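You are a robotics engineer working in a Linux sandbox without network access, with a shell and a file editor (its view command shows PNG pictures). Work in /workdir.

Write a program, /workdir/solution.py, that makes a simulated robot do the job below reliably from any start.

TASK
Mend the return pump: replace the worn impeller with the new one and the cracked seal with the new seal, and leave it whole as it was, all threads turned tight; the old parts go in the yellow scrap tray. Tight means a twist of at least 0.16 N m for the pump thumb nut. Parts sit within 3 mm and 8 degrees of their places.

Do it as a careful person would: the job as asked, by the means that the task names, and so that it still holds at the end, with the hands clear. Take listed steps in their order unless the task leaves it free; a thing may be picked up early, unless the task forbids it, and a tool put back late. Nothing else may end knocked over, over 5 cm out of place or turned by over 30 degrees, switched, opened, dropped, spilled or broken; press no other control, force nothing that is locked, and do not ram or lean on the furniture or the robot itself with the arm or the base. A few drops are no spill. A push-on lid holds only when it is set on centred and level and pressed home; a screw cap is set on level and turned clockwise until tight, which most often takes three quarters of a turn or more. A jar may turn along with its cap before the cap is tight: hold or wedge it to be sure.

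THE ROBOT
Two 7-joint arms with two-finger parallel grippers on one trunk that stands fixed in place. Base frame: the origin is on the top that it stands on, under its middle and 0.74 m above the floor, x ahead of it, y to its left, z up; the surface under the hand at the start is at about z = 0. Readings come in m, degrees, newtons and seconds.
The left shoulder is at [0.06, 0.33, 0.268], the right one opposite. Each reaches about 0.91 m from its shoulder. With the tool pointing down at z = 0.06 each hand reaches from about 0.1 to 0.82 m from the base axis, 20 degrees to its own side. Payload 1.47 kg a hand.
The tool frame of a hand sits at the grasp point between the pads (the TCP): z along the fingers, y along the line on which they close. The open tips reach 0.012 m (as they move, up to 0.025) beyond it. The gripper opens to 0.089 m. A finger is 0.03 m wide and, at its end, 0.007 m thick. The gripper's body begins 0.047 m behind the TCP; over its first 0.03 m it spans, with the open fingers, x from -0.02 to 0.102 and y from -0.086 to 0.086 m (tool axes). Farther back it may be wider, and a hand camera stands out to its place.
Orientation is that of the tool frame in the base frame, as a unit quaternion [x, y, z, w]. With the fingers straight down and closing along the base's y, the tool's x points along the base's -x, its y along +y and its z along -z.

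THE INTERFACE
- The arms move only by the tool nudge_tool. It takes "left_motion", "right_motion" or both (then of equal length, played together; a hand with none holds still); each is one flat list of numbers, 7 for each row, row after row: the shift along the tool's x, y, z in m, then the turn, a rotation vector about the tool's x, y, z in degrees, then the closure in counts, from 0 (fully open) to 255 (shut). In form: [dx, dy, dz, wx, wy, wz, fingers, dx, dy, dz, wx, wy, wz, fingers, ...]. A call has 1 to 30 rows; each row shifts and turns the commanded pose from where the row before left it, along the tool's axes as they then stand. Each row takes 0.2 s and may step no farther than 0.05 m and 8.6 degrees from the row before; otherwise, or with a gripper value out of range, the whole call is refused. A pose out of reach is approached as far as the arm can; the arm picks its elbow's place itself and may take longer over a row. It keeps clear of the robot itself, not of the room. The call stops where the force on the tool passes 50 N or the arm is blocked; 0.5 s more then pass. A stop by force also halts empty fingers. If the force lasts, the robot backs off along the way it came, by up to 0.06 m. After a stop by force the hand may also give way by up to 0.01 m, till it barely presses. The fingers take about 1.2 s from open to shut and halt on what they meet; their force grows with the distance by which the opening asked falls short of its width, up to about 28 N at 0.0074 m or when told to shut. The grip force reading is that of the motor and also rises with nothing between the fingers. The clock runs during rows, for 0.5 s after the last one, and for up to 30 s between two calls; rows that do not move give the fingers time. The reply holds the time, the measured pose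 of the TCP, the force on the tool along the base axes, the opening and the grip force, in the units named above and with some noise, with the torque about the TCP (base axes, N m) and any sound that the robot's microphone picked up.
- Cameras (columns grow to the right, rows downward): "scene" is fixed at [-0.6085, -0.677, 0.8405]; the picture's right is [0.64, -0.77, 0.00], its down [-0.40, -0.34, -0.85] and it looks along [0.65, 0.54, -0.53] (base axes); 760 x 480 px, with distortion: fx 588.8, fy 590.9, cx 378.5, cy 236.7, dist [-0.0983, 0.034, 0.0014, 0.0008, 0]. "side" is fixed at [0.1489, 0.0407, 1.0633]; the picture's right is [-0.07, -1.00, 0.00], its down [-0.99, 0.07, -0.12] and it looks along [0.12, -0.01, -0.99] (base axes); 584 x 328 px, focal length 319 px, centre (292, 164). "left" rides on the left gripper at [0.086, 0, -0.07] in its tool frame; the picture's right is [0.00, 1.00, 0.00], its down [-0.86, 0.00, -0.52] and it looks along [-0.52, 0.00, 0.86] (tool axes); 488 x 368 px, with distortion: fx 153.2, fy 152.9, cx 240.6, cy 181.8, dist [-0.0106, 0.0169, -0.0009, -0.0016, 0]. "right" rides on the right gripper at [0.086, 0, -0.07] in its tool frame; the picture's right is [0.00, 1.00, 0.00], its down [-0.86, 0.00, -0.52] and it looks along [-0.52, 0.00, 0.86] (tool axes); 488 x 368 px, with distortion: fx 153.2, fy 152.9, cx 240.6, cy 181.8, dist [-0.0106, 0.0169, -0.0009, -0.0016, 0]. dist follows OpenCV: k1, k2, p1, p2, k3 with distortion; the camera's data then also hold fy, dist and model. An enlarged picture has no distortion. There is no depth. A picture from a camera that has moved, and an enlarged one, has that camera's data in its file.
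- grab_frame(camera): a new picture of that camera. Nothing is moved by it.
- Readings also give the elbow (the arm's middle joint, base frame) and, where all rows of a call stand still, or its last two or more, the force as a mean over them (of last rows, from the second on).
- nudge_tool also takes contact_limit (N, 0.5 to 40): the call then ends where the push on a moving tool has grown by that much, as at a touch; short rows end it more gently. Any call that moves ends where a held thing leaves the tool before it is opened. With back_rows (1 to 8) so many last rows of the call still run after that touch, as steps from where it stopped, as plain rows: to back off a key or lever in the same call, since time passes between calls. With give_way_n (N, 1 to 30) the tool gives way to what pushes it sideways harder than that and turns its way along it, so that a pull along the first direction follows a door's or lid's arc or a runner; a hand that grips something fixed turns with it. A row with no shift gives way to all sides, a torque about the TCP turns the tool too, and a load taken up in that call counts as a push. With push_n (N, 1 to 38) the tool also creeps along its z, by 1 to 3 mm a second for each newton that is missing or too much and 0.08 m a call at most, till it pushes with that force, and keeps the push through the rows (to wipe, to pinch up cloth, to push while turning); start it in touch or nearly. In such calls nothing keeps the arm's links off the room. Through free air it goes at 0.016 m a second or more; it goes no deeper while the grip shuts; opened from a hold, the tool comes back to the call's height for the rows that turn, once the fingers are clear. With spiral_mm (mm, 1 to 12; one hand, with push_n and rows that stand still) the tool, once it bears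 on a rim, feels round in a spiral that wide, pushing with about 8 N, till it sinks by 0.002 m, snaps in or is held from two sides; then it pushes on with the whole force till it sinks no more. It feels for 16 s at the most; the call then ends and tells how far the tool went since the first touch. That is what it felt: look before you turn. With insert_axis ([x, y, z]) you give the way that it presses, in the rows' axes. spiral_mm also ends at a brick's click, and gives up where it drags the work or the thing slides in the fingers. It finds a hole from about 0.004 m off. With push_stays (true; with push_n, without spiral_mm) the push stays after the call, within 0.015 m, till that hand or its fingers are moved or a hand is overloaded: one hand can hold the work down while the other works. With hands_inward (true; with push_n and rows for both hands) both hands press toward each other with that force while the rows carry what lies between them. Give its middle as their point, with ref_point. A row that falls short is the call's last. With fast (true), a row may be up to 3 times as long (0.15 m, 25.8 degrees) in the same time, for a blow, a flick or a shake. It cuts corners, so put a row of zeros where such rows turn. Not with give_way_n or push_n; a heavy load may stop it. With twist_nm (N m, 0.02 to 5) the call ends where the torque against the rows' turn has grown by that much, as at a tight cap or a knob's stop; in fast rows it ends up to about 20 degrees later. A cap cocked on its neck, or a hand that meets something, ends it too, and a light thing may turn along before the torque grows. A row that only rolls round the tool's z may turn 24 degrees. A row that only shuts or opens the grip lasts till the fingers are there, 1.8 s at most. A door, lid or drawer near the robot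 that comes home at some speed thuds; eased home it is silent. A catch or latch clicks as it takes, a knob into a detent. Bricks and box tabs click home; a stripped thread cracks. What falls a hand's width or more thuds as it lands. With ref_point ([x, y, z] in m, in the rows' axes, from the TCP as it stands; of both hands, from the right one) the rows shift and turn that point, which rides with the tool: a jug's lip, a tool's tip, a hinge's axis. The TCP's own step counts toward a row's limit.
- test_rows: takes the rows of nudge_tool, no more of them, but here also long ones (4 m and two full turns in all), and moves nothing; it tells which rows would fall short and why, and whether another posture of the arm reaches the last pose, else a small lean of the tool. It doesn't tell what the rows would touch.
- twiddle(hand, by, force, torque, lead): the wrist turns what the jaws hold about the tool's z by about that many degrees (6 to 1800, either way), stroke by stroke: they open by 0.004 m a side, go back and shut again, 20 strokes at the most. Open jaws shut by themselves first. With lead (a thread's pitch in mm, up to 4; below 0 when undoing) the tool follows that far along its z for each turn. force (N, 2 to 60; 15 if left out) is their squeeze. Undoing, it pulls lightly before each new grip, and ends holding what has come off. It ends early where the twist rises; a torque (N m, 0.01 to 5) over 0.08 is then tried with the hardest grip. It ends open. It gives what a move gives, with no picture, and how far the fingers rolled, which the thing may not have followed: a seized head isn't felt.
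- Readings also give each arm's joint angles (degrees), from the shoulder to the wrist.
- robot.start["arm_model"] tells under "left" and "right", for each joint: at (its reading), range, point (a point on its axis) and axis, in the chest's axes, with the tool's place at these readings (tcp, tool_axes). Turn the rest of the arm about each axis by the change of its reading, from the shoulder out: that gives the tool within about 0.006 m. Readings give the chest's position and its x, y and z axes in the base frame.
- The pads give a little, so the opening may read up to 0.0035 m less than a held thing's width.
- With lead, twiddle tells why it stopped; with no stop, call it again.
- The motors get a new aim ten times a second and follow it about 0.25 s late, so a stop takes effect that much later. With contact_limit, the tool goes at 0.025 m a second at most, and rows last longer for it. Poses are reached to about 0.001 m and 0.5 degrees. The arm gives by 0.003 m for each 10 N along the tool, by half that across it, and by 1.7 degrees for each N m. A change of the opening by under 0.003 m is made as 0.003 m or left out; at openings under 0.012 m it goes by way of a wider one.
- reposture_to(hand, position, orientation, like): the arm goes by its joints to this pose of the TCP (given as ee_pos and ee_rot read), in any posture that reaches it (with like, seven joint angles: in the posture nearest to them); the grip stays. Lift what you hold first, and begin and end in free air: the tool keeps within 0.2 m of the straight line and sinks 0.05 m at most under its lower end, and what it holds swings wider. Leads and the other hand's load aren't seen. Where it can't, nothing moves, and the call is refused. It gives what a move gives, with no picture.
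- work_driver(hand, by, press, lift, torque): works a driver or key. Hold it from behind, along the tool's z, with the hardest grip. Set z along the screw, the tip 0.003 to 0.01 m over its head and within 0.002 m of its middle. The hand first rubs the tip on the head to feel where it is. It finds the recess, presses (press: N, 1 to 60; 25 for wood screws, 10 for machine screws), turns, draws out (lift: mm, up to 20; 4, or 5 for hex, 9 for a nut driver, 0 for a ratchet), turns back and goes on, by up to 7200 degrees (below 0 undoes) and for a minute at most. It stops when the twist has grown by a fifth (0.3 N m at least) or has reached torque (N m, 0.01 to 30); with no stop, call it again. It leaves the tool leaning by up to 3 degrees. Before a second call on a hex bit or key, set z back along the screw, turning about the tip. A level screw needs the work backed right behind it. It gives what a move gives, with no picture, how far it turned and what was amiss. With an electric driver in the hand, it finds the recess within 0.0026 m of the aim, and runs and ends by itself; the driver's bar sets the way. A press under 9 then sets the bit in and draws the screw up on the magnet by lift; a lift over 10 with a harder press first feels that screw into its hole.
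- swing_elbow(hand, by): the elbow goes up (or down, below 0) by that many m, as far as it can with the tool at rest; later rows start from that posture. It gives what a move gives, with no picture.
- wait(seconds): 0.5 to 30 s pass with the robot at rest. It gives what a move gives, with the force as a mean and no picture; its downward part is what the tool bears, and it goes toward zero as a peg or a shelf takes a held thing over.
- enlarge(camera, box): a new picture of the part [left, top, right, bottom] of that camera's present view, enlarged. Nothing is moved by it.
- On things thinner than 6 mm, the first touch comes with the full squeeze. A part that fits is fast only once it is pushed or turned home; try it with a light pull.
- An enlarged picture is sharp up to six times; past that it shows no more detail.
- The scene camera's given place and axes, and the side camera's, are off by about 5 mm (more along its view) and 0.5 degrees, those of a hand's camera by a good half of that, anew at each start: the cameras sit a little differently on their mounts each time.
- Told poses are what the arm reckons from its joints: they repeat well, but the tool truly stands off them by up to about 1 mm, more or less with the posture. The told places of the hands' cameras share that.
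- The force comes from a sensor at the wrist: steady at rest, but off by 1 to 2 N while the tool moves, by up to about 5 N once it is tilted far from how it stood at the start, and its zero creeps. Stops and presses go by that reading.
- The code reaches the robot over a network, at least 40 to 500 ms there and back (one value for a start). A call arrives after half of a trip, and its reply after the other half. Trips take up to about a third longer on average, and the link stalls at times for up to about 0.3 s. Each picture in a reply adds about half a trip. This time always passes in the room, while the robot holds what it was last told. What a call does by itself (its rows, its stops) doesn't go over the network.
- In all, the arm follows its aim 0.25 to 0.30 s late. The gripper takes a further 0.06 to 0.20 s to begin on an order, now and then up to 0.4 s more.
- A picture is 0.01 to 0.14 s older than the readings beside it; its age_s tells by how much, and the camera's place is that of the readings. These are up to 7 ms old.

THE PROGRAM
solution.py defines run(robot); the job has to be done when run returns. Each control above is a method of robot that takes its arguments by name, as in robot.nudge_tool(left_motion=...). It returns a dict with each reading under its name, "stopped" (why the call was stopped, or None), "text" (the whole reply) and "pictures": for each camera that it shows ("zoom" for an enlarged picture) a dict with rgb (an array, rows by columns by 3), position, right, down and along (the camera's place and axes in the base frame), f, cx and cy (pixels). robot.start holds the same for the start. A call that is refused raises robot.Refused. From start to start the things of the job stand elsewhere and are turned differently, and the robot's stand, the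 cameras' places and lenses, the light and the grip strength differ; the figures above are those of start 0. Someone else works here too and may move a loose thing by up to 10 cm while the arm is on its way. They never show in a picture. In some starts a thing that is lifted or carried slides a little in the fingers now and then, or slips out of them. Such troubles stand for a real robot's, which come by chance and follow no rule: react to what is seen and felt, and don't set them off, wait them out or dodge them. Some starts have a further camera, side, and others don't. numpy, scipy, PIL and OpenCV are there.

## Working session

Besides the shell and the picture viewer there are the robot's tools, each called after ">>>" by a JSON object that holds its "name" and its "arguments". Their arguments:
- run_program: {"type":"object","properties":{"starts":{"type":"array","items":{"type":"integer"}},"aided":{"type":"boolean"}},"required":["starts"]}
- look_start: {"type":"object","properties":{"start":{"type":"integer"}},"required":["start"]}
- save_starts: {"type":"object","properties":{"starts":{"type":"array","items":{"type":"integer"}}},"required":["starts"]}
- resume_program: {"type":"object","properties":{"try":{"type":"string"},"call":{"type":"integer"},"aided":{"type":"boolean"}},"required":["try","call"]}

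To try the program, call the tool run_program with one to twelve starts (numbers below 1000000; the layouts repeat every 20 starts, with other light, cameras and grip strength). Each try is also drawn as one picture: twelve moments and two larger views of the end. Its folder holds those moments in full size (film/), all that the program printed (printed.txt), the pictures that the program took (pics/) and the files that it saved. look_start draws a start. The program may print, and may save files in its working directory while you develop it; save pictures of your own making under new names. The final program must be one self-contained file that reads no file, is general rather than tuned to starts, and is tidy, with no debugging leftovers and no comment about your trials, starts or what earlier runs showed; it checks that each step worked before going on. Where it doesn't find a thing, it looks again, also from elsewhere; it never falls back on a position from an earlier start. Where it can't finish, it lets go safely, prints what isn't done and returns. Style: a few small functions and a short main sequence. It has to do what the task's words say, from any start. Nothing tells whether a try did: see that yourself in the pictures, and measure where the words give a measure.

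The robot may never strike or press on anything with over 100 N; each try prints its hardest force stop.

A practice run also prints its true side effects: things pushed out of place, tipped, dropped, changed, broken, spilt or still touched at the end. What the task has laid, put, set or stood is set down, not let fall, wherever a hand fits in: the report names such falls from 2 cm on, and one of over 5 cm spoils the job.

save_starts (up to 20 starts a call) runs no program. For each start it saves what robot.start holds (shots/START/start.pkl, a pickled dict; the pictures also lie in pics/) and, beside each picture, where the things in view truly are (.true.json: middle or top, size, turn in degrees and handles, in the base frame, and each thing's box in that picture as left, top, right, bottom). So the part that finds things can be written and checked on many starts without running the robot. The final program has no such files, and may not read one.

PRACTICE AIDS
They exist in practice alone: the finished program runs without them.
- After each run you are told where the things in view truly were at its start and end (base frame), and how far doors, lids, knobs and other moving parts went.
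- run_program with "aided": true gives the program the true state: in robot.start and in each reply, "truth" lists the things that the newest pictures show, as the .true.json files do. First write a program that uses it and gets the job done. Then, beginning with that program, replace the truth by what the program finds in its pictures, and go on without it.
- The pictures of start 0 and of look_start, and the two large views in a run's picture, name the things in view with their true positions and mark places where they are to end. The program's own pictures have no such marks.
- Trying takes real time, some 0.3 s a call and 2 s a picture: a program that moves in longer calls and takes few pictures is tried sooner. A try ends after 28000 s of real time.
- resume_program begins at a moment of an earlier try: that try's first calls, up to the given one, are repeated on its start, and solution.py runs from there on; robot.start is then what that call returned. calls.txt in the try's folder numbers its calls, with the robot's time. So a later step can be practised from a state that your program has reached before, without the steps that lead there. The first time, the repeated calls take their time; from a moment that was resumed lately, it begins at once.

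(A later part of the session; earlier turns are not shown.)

```bash
cd /workdir; mkdir -p v; cat > mont.py <<'E'
import cv2,numpy as np,sys
def mont(ims,cols,labels=None):
    h=max(i.shape[0] for i in ims); w=max(i.shape[1] for i in ims)
    rows=(len(ims)+cols-1)//cols
    out=np.zeros((rows*h,cols*w,3),np.uint8)
    for k,i in enumerate(ims):
        i=i.copy()
        if i.ndim==2: i=cv2.cvtColor(i,cv2.COLOR_GRAY2BGR)
        if labels: cv2.putText(i,str(labels[k]),(4,18),0,0.6,(0,255,255),2)
        out[k//cols*h:k//cols*h+i.shape[0],k%cols*w:k%cols*w+i.shape[1]]=i
    return out
if __name__=='__main__':
    out=sys.argv[1]; cols=int(sys.argv[2]); sc=float(sys.argv[3]); fs=sys.argv[4:]
    ims=[cv2.resize(cv2.imread(f),None,fx=sc,fy=sc,interpolation=cv2.INTER_AREA if sc<1 else cv2.INTER_CUBIC) for f in fs]
    cv2.imwrite(out,mont(ims,cols,[f.split('/')[-1][:-4] if 'shots' not in f else f.split('/')[1] for f in fs]))
E
python3 mont.py v/a.png 3 1 $(for s in 0 1 2 3 4 5 6 7 8 9 10 11; do echo shots/$s/pics/000_side.png; done)
python3 mont.py v/b.png 3 1 $(for s in 12 13 14 15 16 17 18 19; do echo shots/$s/pics/000_side.png; done)
python3 mont.py v/c.png 2 1 shots/13/pics/000_{scene,left,right,side}.png
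```

```text
(no output)
```

View /workdir/v/a.png

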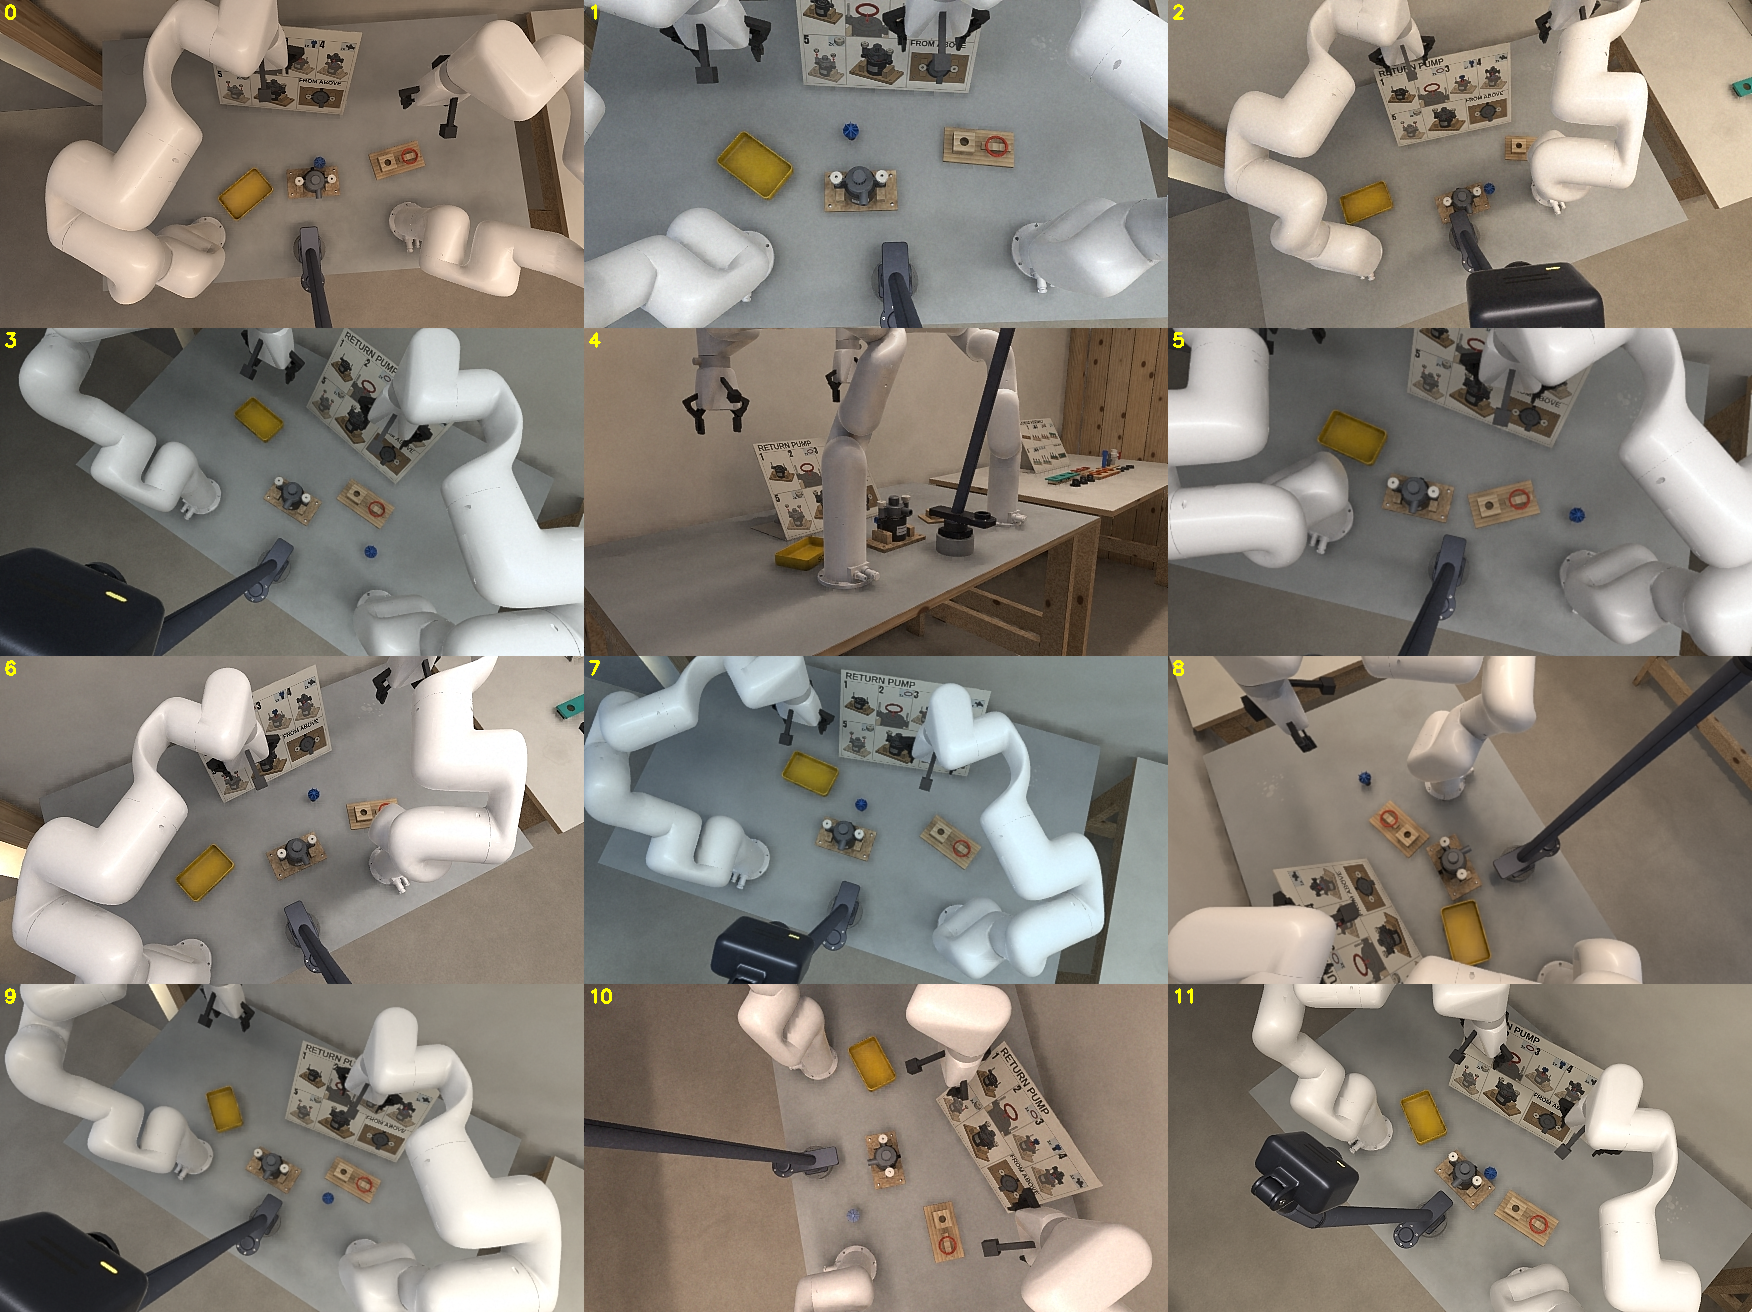

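View /workdir/v/b.png

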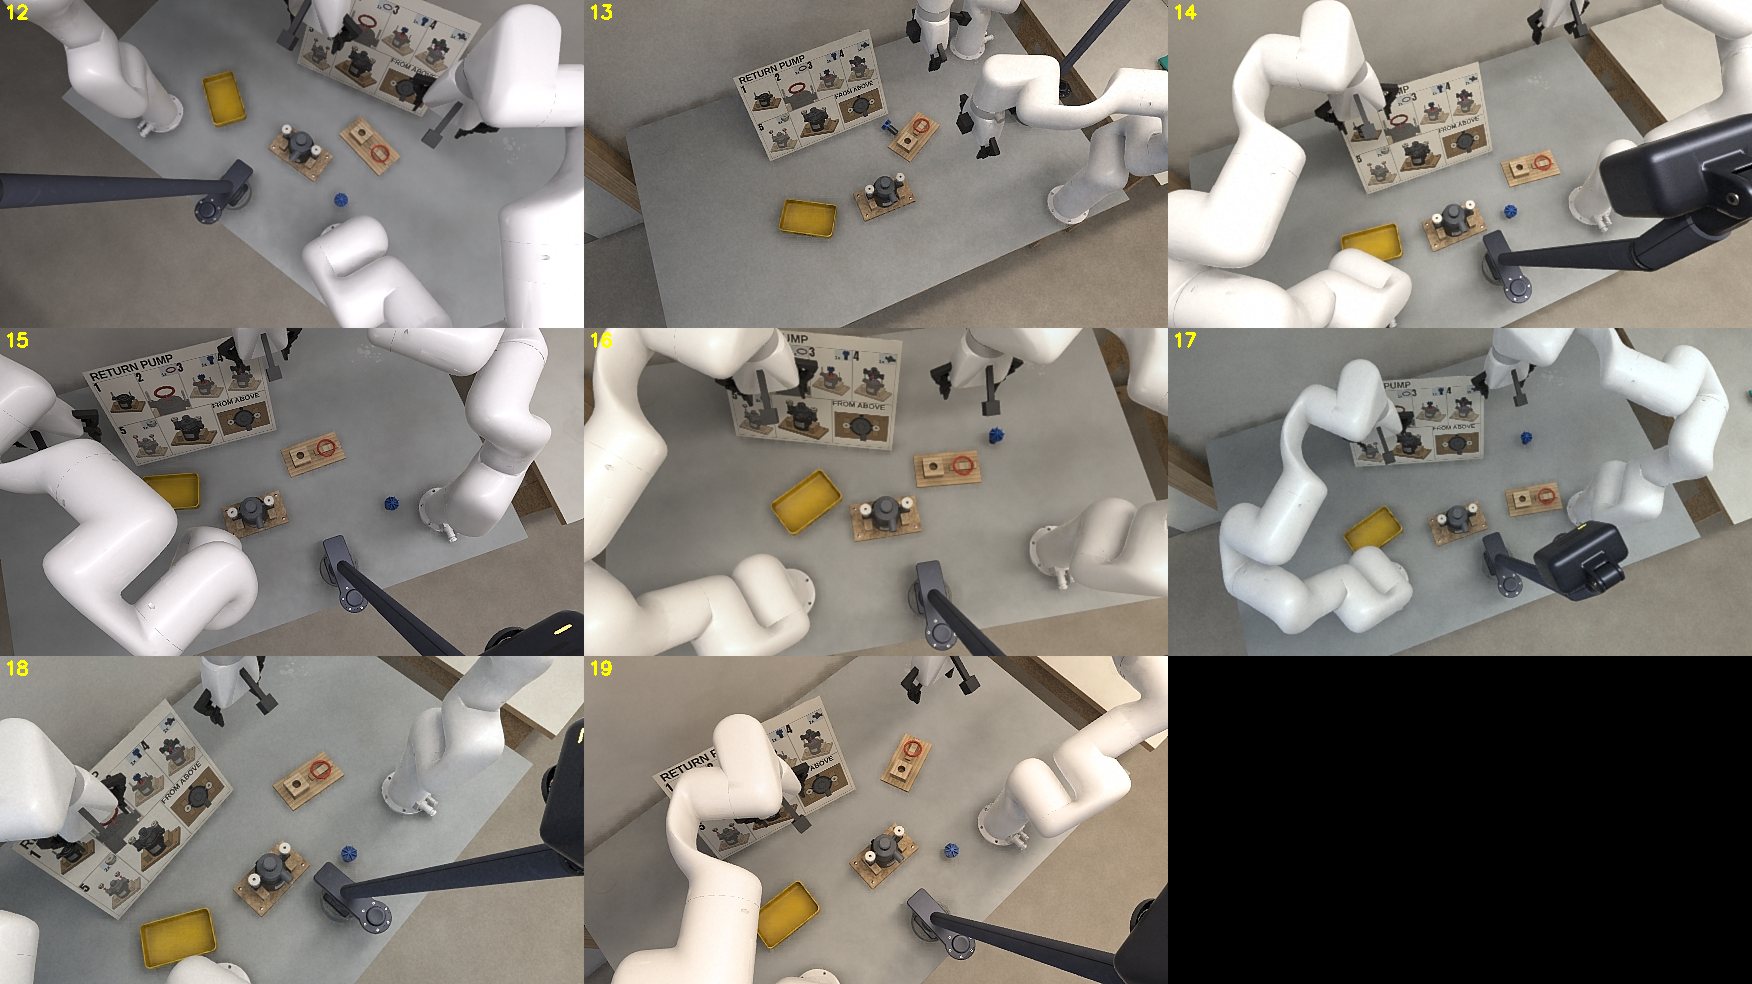

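View /workdir/v/c.png

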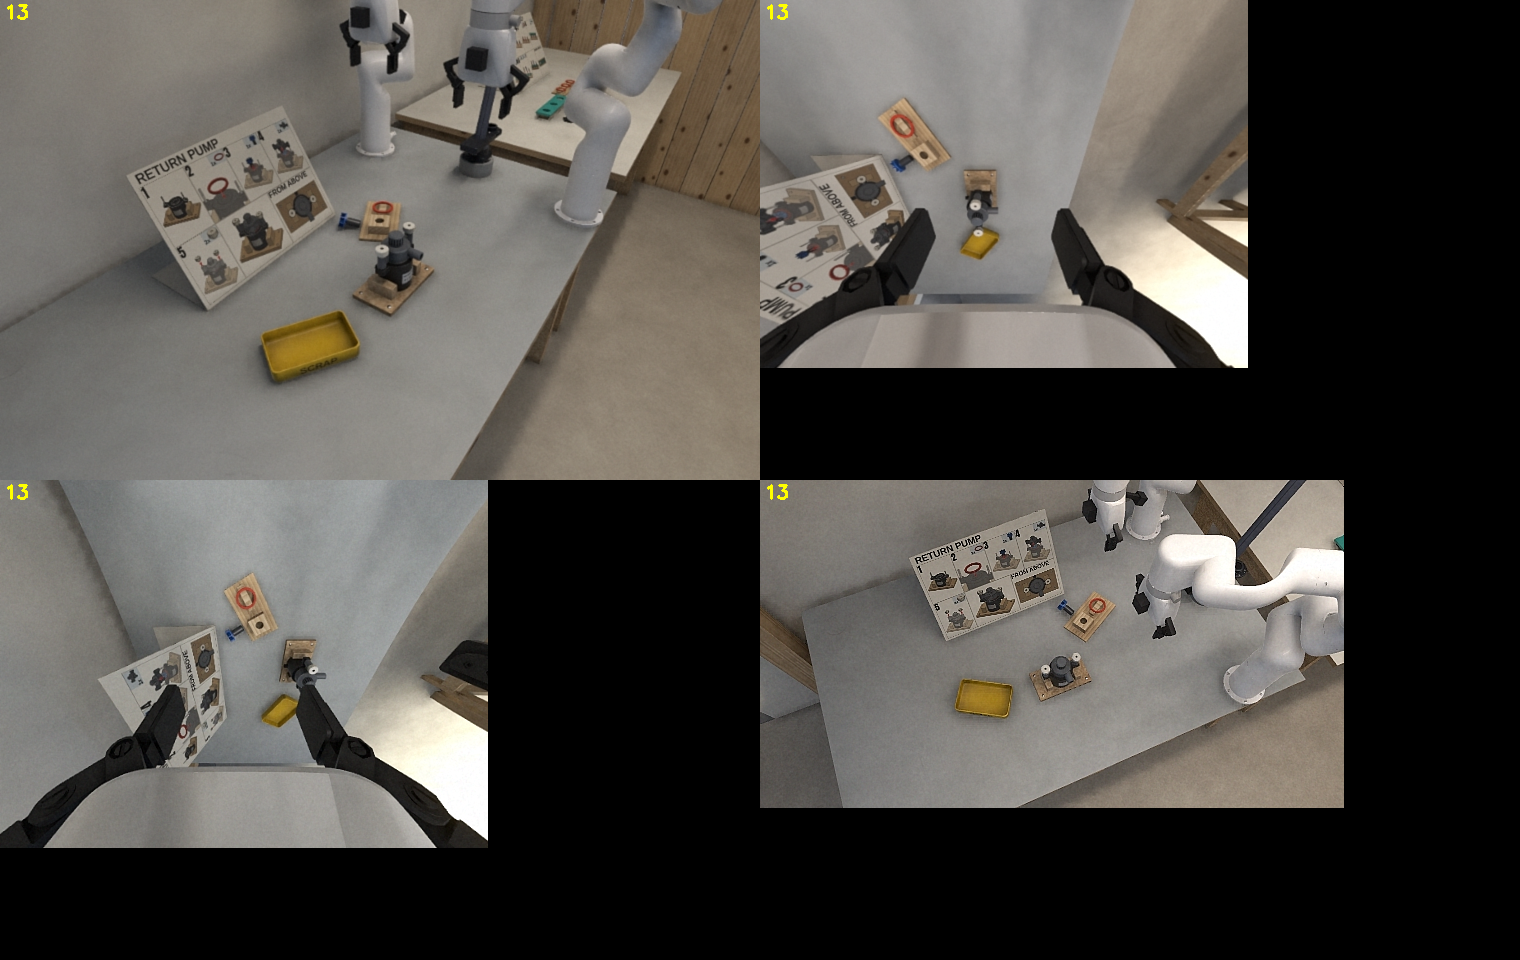

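```bash
cd /workdir; cat > lib0.py <<'E'
import numpy as np, cv2, pickle
from scipy.spatial.transform import Rotation as Rot

def down(yaw):
    "tool pointing down; yaw 0: tool x = -base x"
    return Rot.from_euler('z',yaw,degrees=True).as_matrix()@np.diag([-1.,1,-1])

class R:
    def __init__(s,robot):
        s.r=robot; s.last=robot.start; s.grip={'left':0,'right':0}; s.n=0
    def call(s,name,**k):
        o=getattr(s.r,name)(**k)
        if 'left_ee_pos' in o: s.last=o
        return o
    def pose(s,h):
        return np.array(s.last[h+'_ee_pos'],float),Rot.from_quat(s.last[h+'_ee_rot']).as_matrix()
    def rows(s,h,p,Rm=None,grip=None,step=0.04,ang=8,start=None):
        p0,R0=start or s.pose(h)
        if Rm is None: Rm=R0
        if grip is None: grip=s.grip[h]
        rv=Rot.from_matrix(R0.T@Rm).as_rotvec()
        n=int(max(1,np.ceil(np.linalg.norm(p-p0)/step),np.ceil(np.degrees(np.linalg.norm(rv))/ang)))
        out=[];Rc=R0
        for i in range(n):
            d=Rc.T@(np.array(p)-p0)/n
            out.append([*d,*np.degrees(rv/n),grip]); Rc=Rc@Rot.from_rotvec(rv/n).as_matrix()
        return out
    def move(s,h,p,Rm=None,grip=None,step=0.04,ang=8,**k):
        if grip is not None: s.grip[h]=grip
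        rows=s.rows(h,np.array(p,float),Rm,grip,step,ang)
        for i in range(0,len(rows),30):
            o=s.call('nudge_tool',**{h+'_motion':[float(x) for r in rows[i:i+30] for x in r]},**k)
            if o['stopped']: print('STOP',o['stopped']); break
        print(h,'->',np.round(p,4),'got',o[h+'_ee_pos'],'F',o[h+'_force'],'gap',o[h+'_finger_gap'],'q',o[h+'_joint angles'],'t',o['clock'])
        return o
    def save(s,pic,name):
        cv2.imwrite(name+'.png',pic['rgb'][...,::-1])
        pickle.dump({k:v for k,v in pic.items()},open(name+'.pkl','wb'))
    def zoom(s,cam,box,name):
        o=s.call('enlarge',camera=cam,box=[int(b) for b in box]); p=o['pictures']['zoom']; s.save(p,name); return p
    def grab(s,cam,name=None):
        o=s.call('grab_frame',camera=cam); p=o['pictures'][cam]
        if name: s.save(p,name)
        return p
    def camat(s,h):
        p,Rm=s.pose(h)
        return dict(position=p+Rm@[0.086,0,-0.07],right=Rm@[0,1,0],down=Rm@[-0.857,0,-0.515],along=Rm@[-0.515,0,0.857],f=153.2,cx=240.6,cy=181.8)
    def zoomat(s,h,pt,rad,name):
        c=s.camat(h); d=np.array(pt)-c['position']; z=d@c['along']
        u=c['cx']+c['f']*(d@c['right'])/z; v=c['cy']+c['f']*(d@c['down'])/z; r=c['f']*rad/z
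        return s.zoom(h,[max(0,u-r*4/3),max(0,v-r),min(488,u+r*4/3),min(368,v+r)],name)
    def lookpose(s,target,dist,yaw,tilt):
        "camera axis tilted from straight down by tilt"
        Rm=down(yaw)@Rot.from_euler('y',31-tilt,degrees=True).as_matrix()
        al=Rm@[-0.515,0,0.857]
        return np.array(target)-al*dist-Rm@[0.086,0,-0.07],Rm
E
cat > body.py <<'E'
def run(robot):
    r=R(robot)
    print(robot.start['truth'])
    o=r.move('left',[0.35,0.35,0.35],down(0))
    print(o['text']); print(o.keys(), list(o['pictures']))
    p,Rm=r.lookpose([0.56,0.04,0.15],0.26,0,55)
    r.move('right',p,Rm)
    r.grab('right','leaf')
    z=r.zoom('right',[100,70,250,180],'leaf1'); print({k:(v if k!='rgb' else v.shape) for k,v in z.items()})
    r.zoom('right',[230,70,380,180],'leaf2')
    r.zoom('right',[100,150,250,260],'leaf3')
    r.zoom('right',[230,150,380,260],'leaf4')
    r.move('right',[0.3,-0.1,0.3],down(0))
    p,Rm=r.lookpose([0.21,-0.03,0.1],0.2,0,0)
    r.move('right',p,Rm); r.grab('right','top'); r.zoomat('right',[0.21,-0.03,0.1],0.07,'topz')
    r.zoomat('right',[0.27,-0.054,0.03],0.04,'topimp')
    p,Rm=r.lookpose([0.21,-0.03,0.1],0.23,90,45)
    r.move('right',p,Rm); r.grab('right','obl'); r.zoomat('right',[0.21,-0.03,0.08],0.08,'oblz')
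    r.zoomat('right',[0.27,-0.054,0.03],0.04,'oblimp')
    p,Rm=r.lookpose([0.264,-0.315,0.02],0.2,0,31)
    r.move('right',[0.3,-0.2,0.25],down(45))
    r.move('right',p,Rm); r.grab('right','sp'); r.zoomat('right',[0.264,-0.315,0.02],0.07,'spz')
E
cat lib0.py body.py > solution.py
```

```text
(no output)
```

>>> {"name": "run_program", "arguments": {"starts": [0], "aided": true}}

```text
start 0: the program ran to its end; ended at 17 s after 20 calls; force stops 0; side effects: none; picture: runs/002_start0/film.png
truly, at the start (base frame, m): new seal middle [0.273, -0.354, 0.02], turned -78.0 degrees; new impeller middle [0.27, -0.054, 0.026], turned -58.0 degrees; pump cover middle [0.197, -0.03, 0.108], turned -90.0 degrees; pump thumb nut middle [0.21, 0.018, 0.118], turned -90.0 degrees; pump thumb nut middle [0.21, -0.078, 0.118], turned -90.0 degrees; svc scrap top [0.188, 0.192, 0.004], turned -54.0 degrees; pump leaflet middle [0.561, 0.042, 0.133], turned -99.0 degrees; spares board middle [0.264, -0.315, 0.016], turned -78.0 degrees
truly, at the end (base frame, m): new seal middle [0.273, -0.354, 0.02], turned -78.0 degrees; new impeller middle [0.27, -0.054, 0.026], turned -58.0 degrees; pump cover middle [0.197, -0.03, 0.108], turned -90.0 degrees; pump thumb nut middle [0.21, 0.018, 0.118], turned -90.0 degrees; pump thumb nut middle [0.21, -0.078, 0.118], turned -90.0 degrees; svc scrap top [0.188, 0.192, 0.004], turned -54.0 degrees; spares board middle [0.264, -0.315, 0.016], turned -78.0 degrees; yellow scrap tray middle [0.188, 0.192, 0.015], turned -54.0 degrees
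ot_top_z': [0.0, 0.032]}]
left -> [0.35 0.35 0.35] got [0.3506, 0.35, 0.3512] F [0.0, 0.0, 0.1] gap 0.0888 q [24.4, -38.8, -18.8, 128.2, -11.6, 89.2, -170.3] t 3.0
clock: 3.0
left_ee_pos: [0.3506, 0.35, 0.3512]
left_ee_rot: [-0.001, 1.0, -0.001, -0.001]
left_force: [0.0, 0.0, 0.1]
left_moment: [0.01, 0.0, 0.0]
left_finger_gap: 0.0888
left_grasp_force: 0.1
left_joint angles: [24.4, -38.8, -18.8, 128.2, -11.6, 89.2, -170.3]
left_elbow: [-0.065, 0.4049, 0.5269]
right_ee_pos: [0.3639, -0.2864, 0.3402]
right_ee_rot: [0.001, 1.0, 0.0, 0.0]
right_force: [0.1, 0.0, 0.0]
right_moment: [0.01, 0.02, 0.0]
right_finger_gap: 0.0888
right_grasp_force: 0.0
right_joint angles: [70.9, -49.4, -38.9, 126.7, -28.6, 94.9, -139.4]
right_elbow: [0.0269, -0.5259, 0.4899]
left joints allow a turn about the tool's z of: [80.0, -360.0]
chest position: [-0.0002, -0.0001, 0.2678]
chest axes: [[1.0, 0.0, 0.0], [0.0, 1.0, 0.0], [0.0, 0.0, 1.0]]
dict_keys(['stopped', 'text', 'clock', 'left_ee_pos', 'left_ee_rot', 'left_force', 'left_moment', 'left_finger_gap', 'left_grasp_force', 'left_joint angles', 'left_elbow', 'right_ee_pos', 'right_ee_rot', 'right_force', 'right_moment', 'right_finger_gap', 'right_grasp_force', 'right_joint angles', 'right_elbow', "left joints allow a turn about the tool's z of", 'chest position', 'chest axes', 'truth', 'pictures']) []
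right -> [0.4541 0.04   0.2701] got [0.4537, 0.041, 0.2704] F [0.3, -0.3, 0.2] gap 0.0888 q [86.8, 1.4, -37.8, 114.7, -22.6, 50.3, -118.5] t 5.4
{'position': array([0.3464, 0.0407, 0.2991]), 'right': array([-0.0033,  1.    , -0.001 ]), 'down': array([0.5712, 0.0028, 0.8208]), 'along': array([ 0.8208,  0.002 , -0.5712]), 'f': 501.5, 'cx': 456.8, 'cy': 372.0, 'age_s': 0.037, 'rgb': (372, 488, 3)}
right -> [ 0.3 -0.1  0.3] got [0.2993, -0.1008, 0.2995] F [-0.3, -0.2, -0.2] gap 0.0888 q [85.8, -35.8, -31.9, 131.8, -18.5, 79.9, -117.8] t 7.6
right -> [ 0.2477 -0.03    0.1957] got [0.2485, -0.0295, 0.1965] F [0.3, -0.7, -0.2] gap 0.0888 q [102.5, -5.2, -57.1, 126.4, 18.0, 79.4, -140.6] t 9.0
right -> [ 0.21   -0.0922  0.2155] got [0.2091, -0.0918, 0.2153] F [0.8, -0.3, -0.1] gap 0.0888 q [110.3, -74.0, -46.5, 158.0, -45.0, 75.5, -175.5] t 12.5
right -> [ 0.3  -0.2   0.25] got [0.2991, -0.2009, 0.2508] F [0.1, -0.3, -0.4] gap 0.0888 q [95.7, -66.5, -44.3, 144.5, -40.0, 93.2, -153.1] t 14.5
right -> [ 0.247  -0.315   0.1214] got [0.2469, -0.3137, 0.1214] F [-0.3, -0.4, -0.2] gap 0.0888 q [54.7, -85.9, -52.7, 173.2, -52.7, 89.9, -130.6] t 16.3
```

```bash
cd /workdir; ls runs/002_start0 runs/002_start0/*/; cat runs/002_start0/calls.txt | cut -c1-200; D=runs/002_start0; python3 mont.py v/a.png 2 1.5 $D/leaf{1,2,3,4}.png;  python3 mont.py v/b.png 4 1 $D/{top,topz,topimp,obl,oblz,oblimp,sp,spz}.png
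```

```text
runs/002_start0:
calls.txt
film
film.png
leaf.pkl
leaf.png
leaf1.pkl
leaf1.png
leaf2.pkl
leaf2.png
leaf3.pkl
leaf3.png
leaf4.pkl
leaf4.png
obl.pkl
obl.png
oblimp.pkl
oblimp.png
oblz.pkl
oblz.png
pics
printed.txt
solution.py
sp.pkl
sp.png
spz.pkl
spz.png
top.pkl
top.png
topimp.pkl
topimp.png
topz.pkl
topz.png

runs/002_start0/film/:
00_0s.png
01_0s.png
02_5s.png
03_5s.png
04_5s.png
05_5s.png
06_12s.png
07_12s.png
08_12s.png
09_12s.png
10_17s.png
11_17s.png

runs/002_start0/pics/:
000_left.json
000_left.png
000_right.json
000_right.png
000_scene.json
000_scene.png
000_side.json
000_side.png
004_right.json
004_right.png
005_zoom.json
005_zoom.png
006_zoom.json
006_zoom.png
007_zoom.json
007_zoom.png
008_zoom.json
008_zoom.png
011_right.json
011_right.png
012_zoom.json
012_zoom.png
013_zoom.json
013_zoom.png
016_right.json
016_right.png
017_zoom.json
017_zoom.png
018_zoom.json
018_zoom.png
021_right.json
021_right.png
022_zoom.json
022_zoom.png
1 3.0 s nudge_tool
2 5.4 s nudge_tool
3 5.5 s grab_frame
4 5.5 s enlarge
5 5.6 s enlarge
6 5.7 s enlarge
7 5.8 s enlarge
8 7.6 s nudge_tool
9 9.0 s nudge_tool
10 9.1 s grab_frame
11 9.2 s enlarge
12 9.2 s enlarge
13 12.5 s nudge_tool
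14 12.5 s grab_frame
15 12.6 s enlarge
16 12.7 s enlarge
17 14.5 s nudge_tool
18 16.3 s nudge_tool
19 16.4 s grab_frame
20 16.5 s enlarge
```

View /workdir/v/a.png

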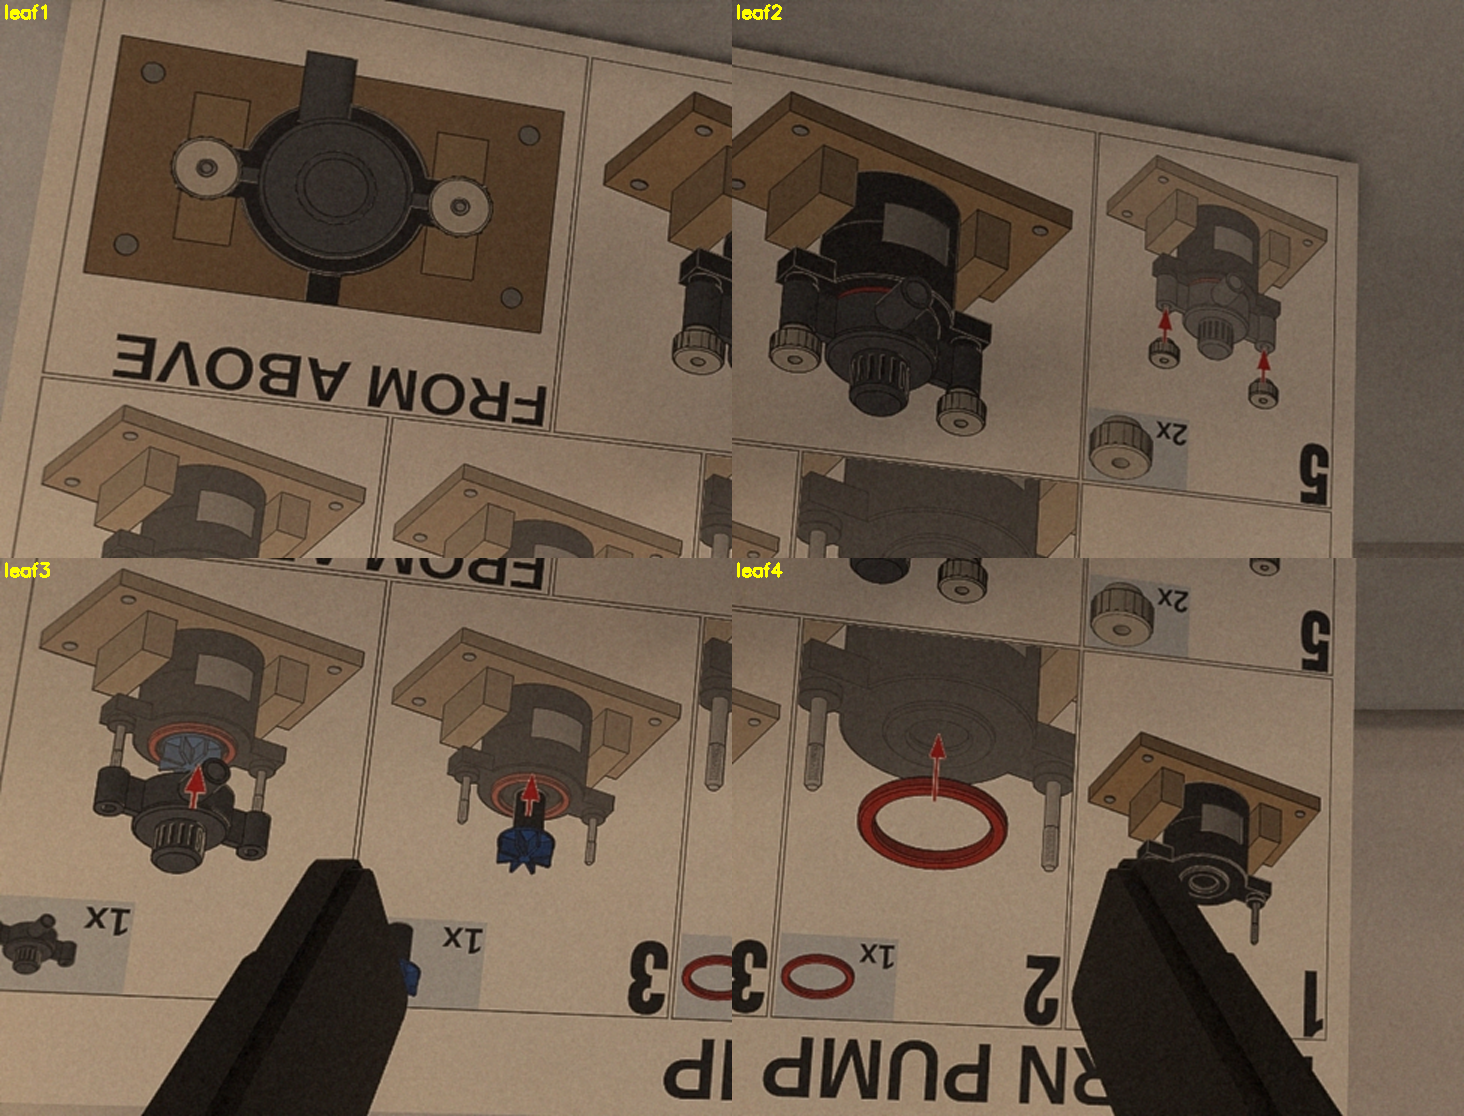

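View /workdir/v/b.png

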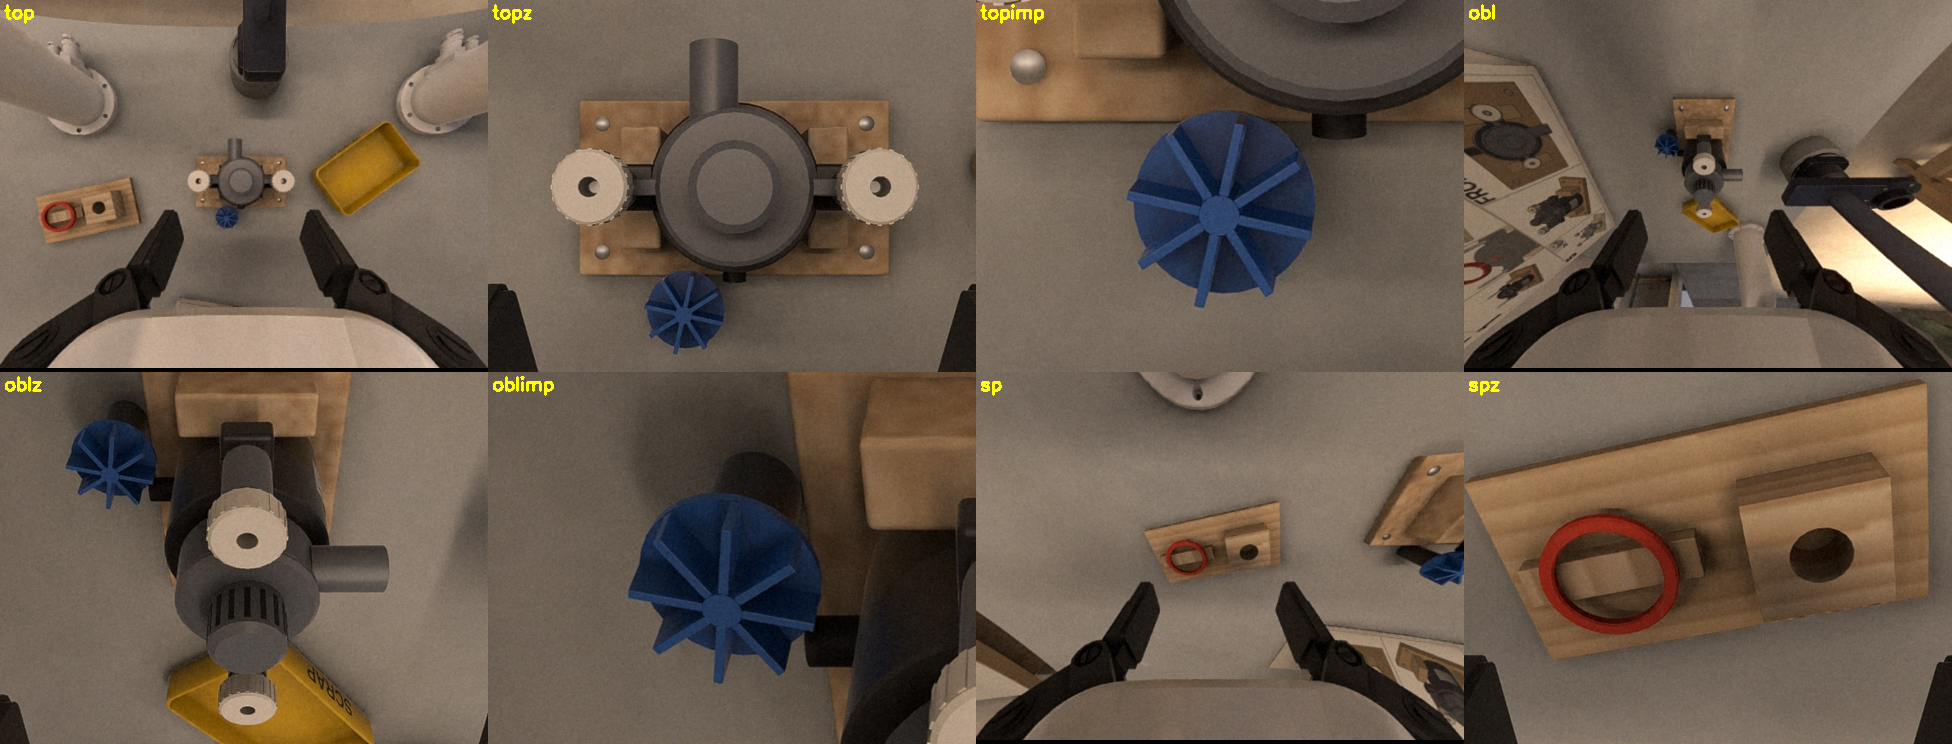

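```bash
cd /workdir; cat >> lib0.py <<'E'
    def fingers(s,h,g):
        s.grip[h]=g
        o=s.call('nudge_tool',**{h+'_motion':[0,0,0,0,0,0,g]})
        print('fingers',g,'gap',o[h+'_finger_gap'],'gf',o[h+'_grasp_force'],o[h+'_ee_pos'],o[h+'_force'],o['stopped'],'t',o['clock'])
        return o
    def truth(s,*names):
        for t in s.last.get('truth',[]):
            if not names or any(n in t['name'] for n in names): print('   T',{k:v for k,v in t.items() if k!='box'})
def extra(o):
    return [l for l in o['text'].split('\n') if not l.startswith(('left_','right_','chest','clock'))]
E
cat > body.py <<'E'
def run(robot):
    r=R(robot); h='right'
    r.move('left',[0.35,0.35,0.35],down(0))
    r.move(h,[0.36,-0.18,0.2],down(0))
    r.move(h,[0.36,-0.18,0.05],down(0))
    for g in (0,60,100,140,170,200,230,255):
        r.fingers(h,g)
        r.grab(h,f'g{g}')
        r.move(h,[0.36,-0.18,0.032],down(0))
        o=r.move(h,[0.36,-0.18,0.0],down(0),step=0.002,contact_limit=3)
        print(extra(o))
        o=r.call('wait',seconds=0.5); print(o[h+'_ee_pos'],o[h+'_force'])
        r.move(h,[0.36,-0.18,0.05],down(0))
    r.fingers(h,140)
    r.move(h,[0.36,-0.18,0.2],down(0))
    r.move(h,[0.21,-0.078,0.2],down(90))
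    r.move(h,[0.21,-0.078,0.137],down(90))
    r.move(h,[0.21,-0.078,0.137],down(90))
    r.zoomat(h,[0.21,-0.078,0.12],0.035,'nut0')
    o=r.call('twiddle',hand=h,by=-360,force=30,lead=-1); print(o['text']); r.truth('nut')
    r.zoomat(h,[0.21,-0.078,0.12],0.035,'nut1'); r.truth('nut')
E
cat lib0.py body.py > solution.py
```

```text
(no output)
```

>>> {"name": "run_program", "arguments": {"starts": [0], "aided": true}}

```text
start 0: the program ran to its end; ended at 107 s after 59 calls; force stops 0; side effects: none; picture: runs/003_start0/film.png
truly, at the start (base frame, m): new seal middle [0.273, -0.354, 0.02], turned -78.0 degrees; new impeller middle [0.27, -0.054, 0.026], turned -58.0 degrees; pump cover middle [0.197, -0.03, 0.108], turned -90.0 degrees; pump thumb nut middle [0.21, 0.018, 0.118], turned -90.0 degrees; pump thumb nut middle [0.21, -0.078, 0.118], turned -90.0 degrees; svc scrap top [0.188, 0.192, 0.004], turned -54.0 degrees; pump leaflet middle [0.561, 0.042, 0.133], turned -99.0 degrees; spares board middle [0.264, -0.315, 0.016], turned -78.0 degrees
truly, at the end (base frame, m): new seal middle [0.273, -0.354, 0.02], turned -78.0 degrees; new impeller middle [0.27, -0.054, 0.026], turned -58.0 degrees; pump cover middle [0.197, -0.03, 0.108], turned -90.0 degrees; pump thumb nut middle [0.21, 0.018, 0.118], turned -90.0 degrees; pump thumb nut middle [0.21, -0.078, 0.119], turned -90.0 degrees; svc scrap top [0.188, 0.192, 0.004], turned -54.0 degrees; spares board middle [0.264, -0.315, 0.016], turned -78.0 degrees; yellow scrap tray middle [0.188, 0.192, 0.015], turned -54.0 degrees; pump leaflet middle [0.561, 0.042, 0.133], turned -99.0 degrees
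 the tool's z of: [320.0, -70.0]", "stopped in row 6 (right hand): the force on the tool changed by as much as was asked; the commanded pose now lies on the row's line, as far along as the tool got"]
[0.3599, -0.1794, 0.0245] [0.3, -0.6, 0.5]
right -> [ 0.36 -0.18  0.05] got [0.3597, -0.1799, 0.0498] F [-0.2, -0.9, -0.3] gap 0.0 q [95.6, -12.0, -73.0, 155.7, -23.4, 29.9, -136.5] t 53.8
fingers 140 gap 0.0399 gf 0.1 [0.3599, -0.1801, 0.0498] [-0.1, -0.5, -0.3] None t 55.1
right -> [ 0.36 -0.18  0.2 ] got [0.3595, -0.1798, 0.1992] F [0.2, -0.4, -0.8] gap 0.0399 q [78.1, -36.5, -46.1, 144.4, -28.0, 65.3, -129.2] t 56.5
right -> [ 0.21  -0.078  0.2  ] got [0.2098, -0.0775, 0.1998] F [-0.1, -0.7, -0.2] gap 0.0399 q [120.0, -54.8, -49.9, 148.7, -39.7, 78.1, -174.1] t 59.5
right -> [ 0.21  -0.078  0.137] got [0.21, -0.0776, 0.1367] F [-0.2, -0.5, -0.2] gap 0.0399 q [124.7, -59.1, -62.2, 154.9, -52.5, 72.5, -168.5] t 60.5
right -> [ 0.21  -0.078  0.137] got [0.2106, -0.0784, 0.1383] F [-0.3, -0.6, -0.1] gap 0.0399 q [124.7, -58.9, -61.8, 154.8, -52.4, 72.8, -168.4] t 61.4
clock: 107.4
left_ee_pos: [0.3501, 0.3496, 0.3512]
left_ee_rot: [-0.001, 1.0, -0.001, -0.001]
left_force: [0.1, 0.2, 0.2]
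left_mean force: [0.07, 0.14, 0.21]
left_moment: [-0.03, 0.01, -0.01]
left_finger_gap: 0.0888
left_grasp_force: 0.0
left_joint angles: [24.4, -38.9, -18.8, 128.2, -11.6, 89.2, -170.2]
left_elbow: [-0.0651, 0.405, 0.5269]
right_ee_pos: [0.2101, -0.0777, 0.1389]
right_ee_rot: [0.706, 0.708, -0.001, 0.004]
right_force: [0.1, -0.6, -0.2]
right_mean force: [0.2, -0.62, -0.27]
right_moment: [0.08, 0.01, 0.0]
right_finger_gap: 0.036
right_grasp_force: 0.0
right_joint angles: [69.7, -28.5, -10.5, 158.8, -7.1, 49.7, -25.1]
right_elbow: [0.0359, -0.422, 0.55]
chest position: [-0.0002, -0.0001, 0.2678]
chest axes: [[1.0, 0.0, 0.0], [0.0, 1.0, 0.0], [0.0, 0.0, 1.0]]
fingers rolled: -360.0
strokes: 4
   T {'name': 'pump thumb nut', 'centre': [0.21, 0.018, 0.118], 'size': [0.025, 0.024, 0.017], 'yaw': -90.0, 'tilt': 0, 'foot_top_z': [0.109, 0.126]}
   T {'name': 'pump thumb nut', 'centre': [0.21, -0.078, 0.119], 'size': [0.025, 0.024, 0.017], 'yaw': -90.0, 'tilt': 0, 'foot_top_z': [0.11, 0.127]}
   T {'name': 'pump thumb nut', 'centre': [0.21, 0.018, 0.118], 'size': [0.025, 0.024, 0.017], 'yaw': -90.0, 'tilt': 0, 'foot_top_z': [0.109, 0.126]}
   T {'name': 'pump thumb nut', 'centre': [0.21, -0.078, 0.119], 'size': [0.025, 0.024, 0.017], 'yaw': -90.0, 'tilt': 0, 'foot_top_z': [0.11, 0.127]}
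```

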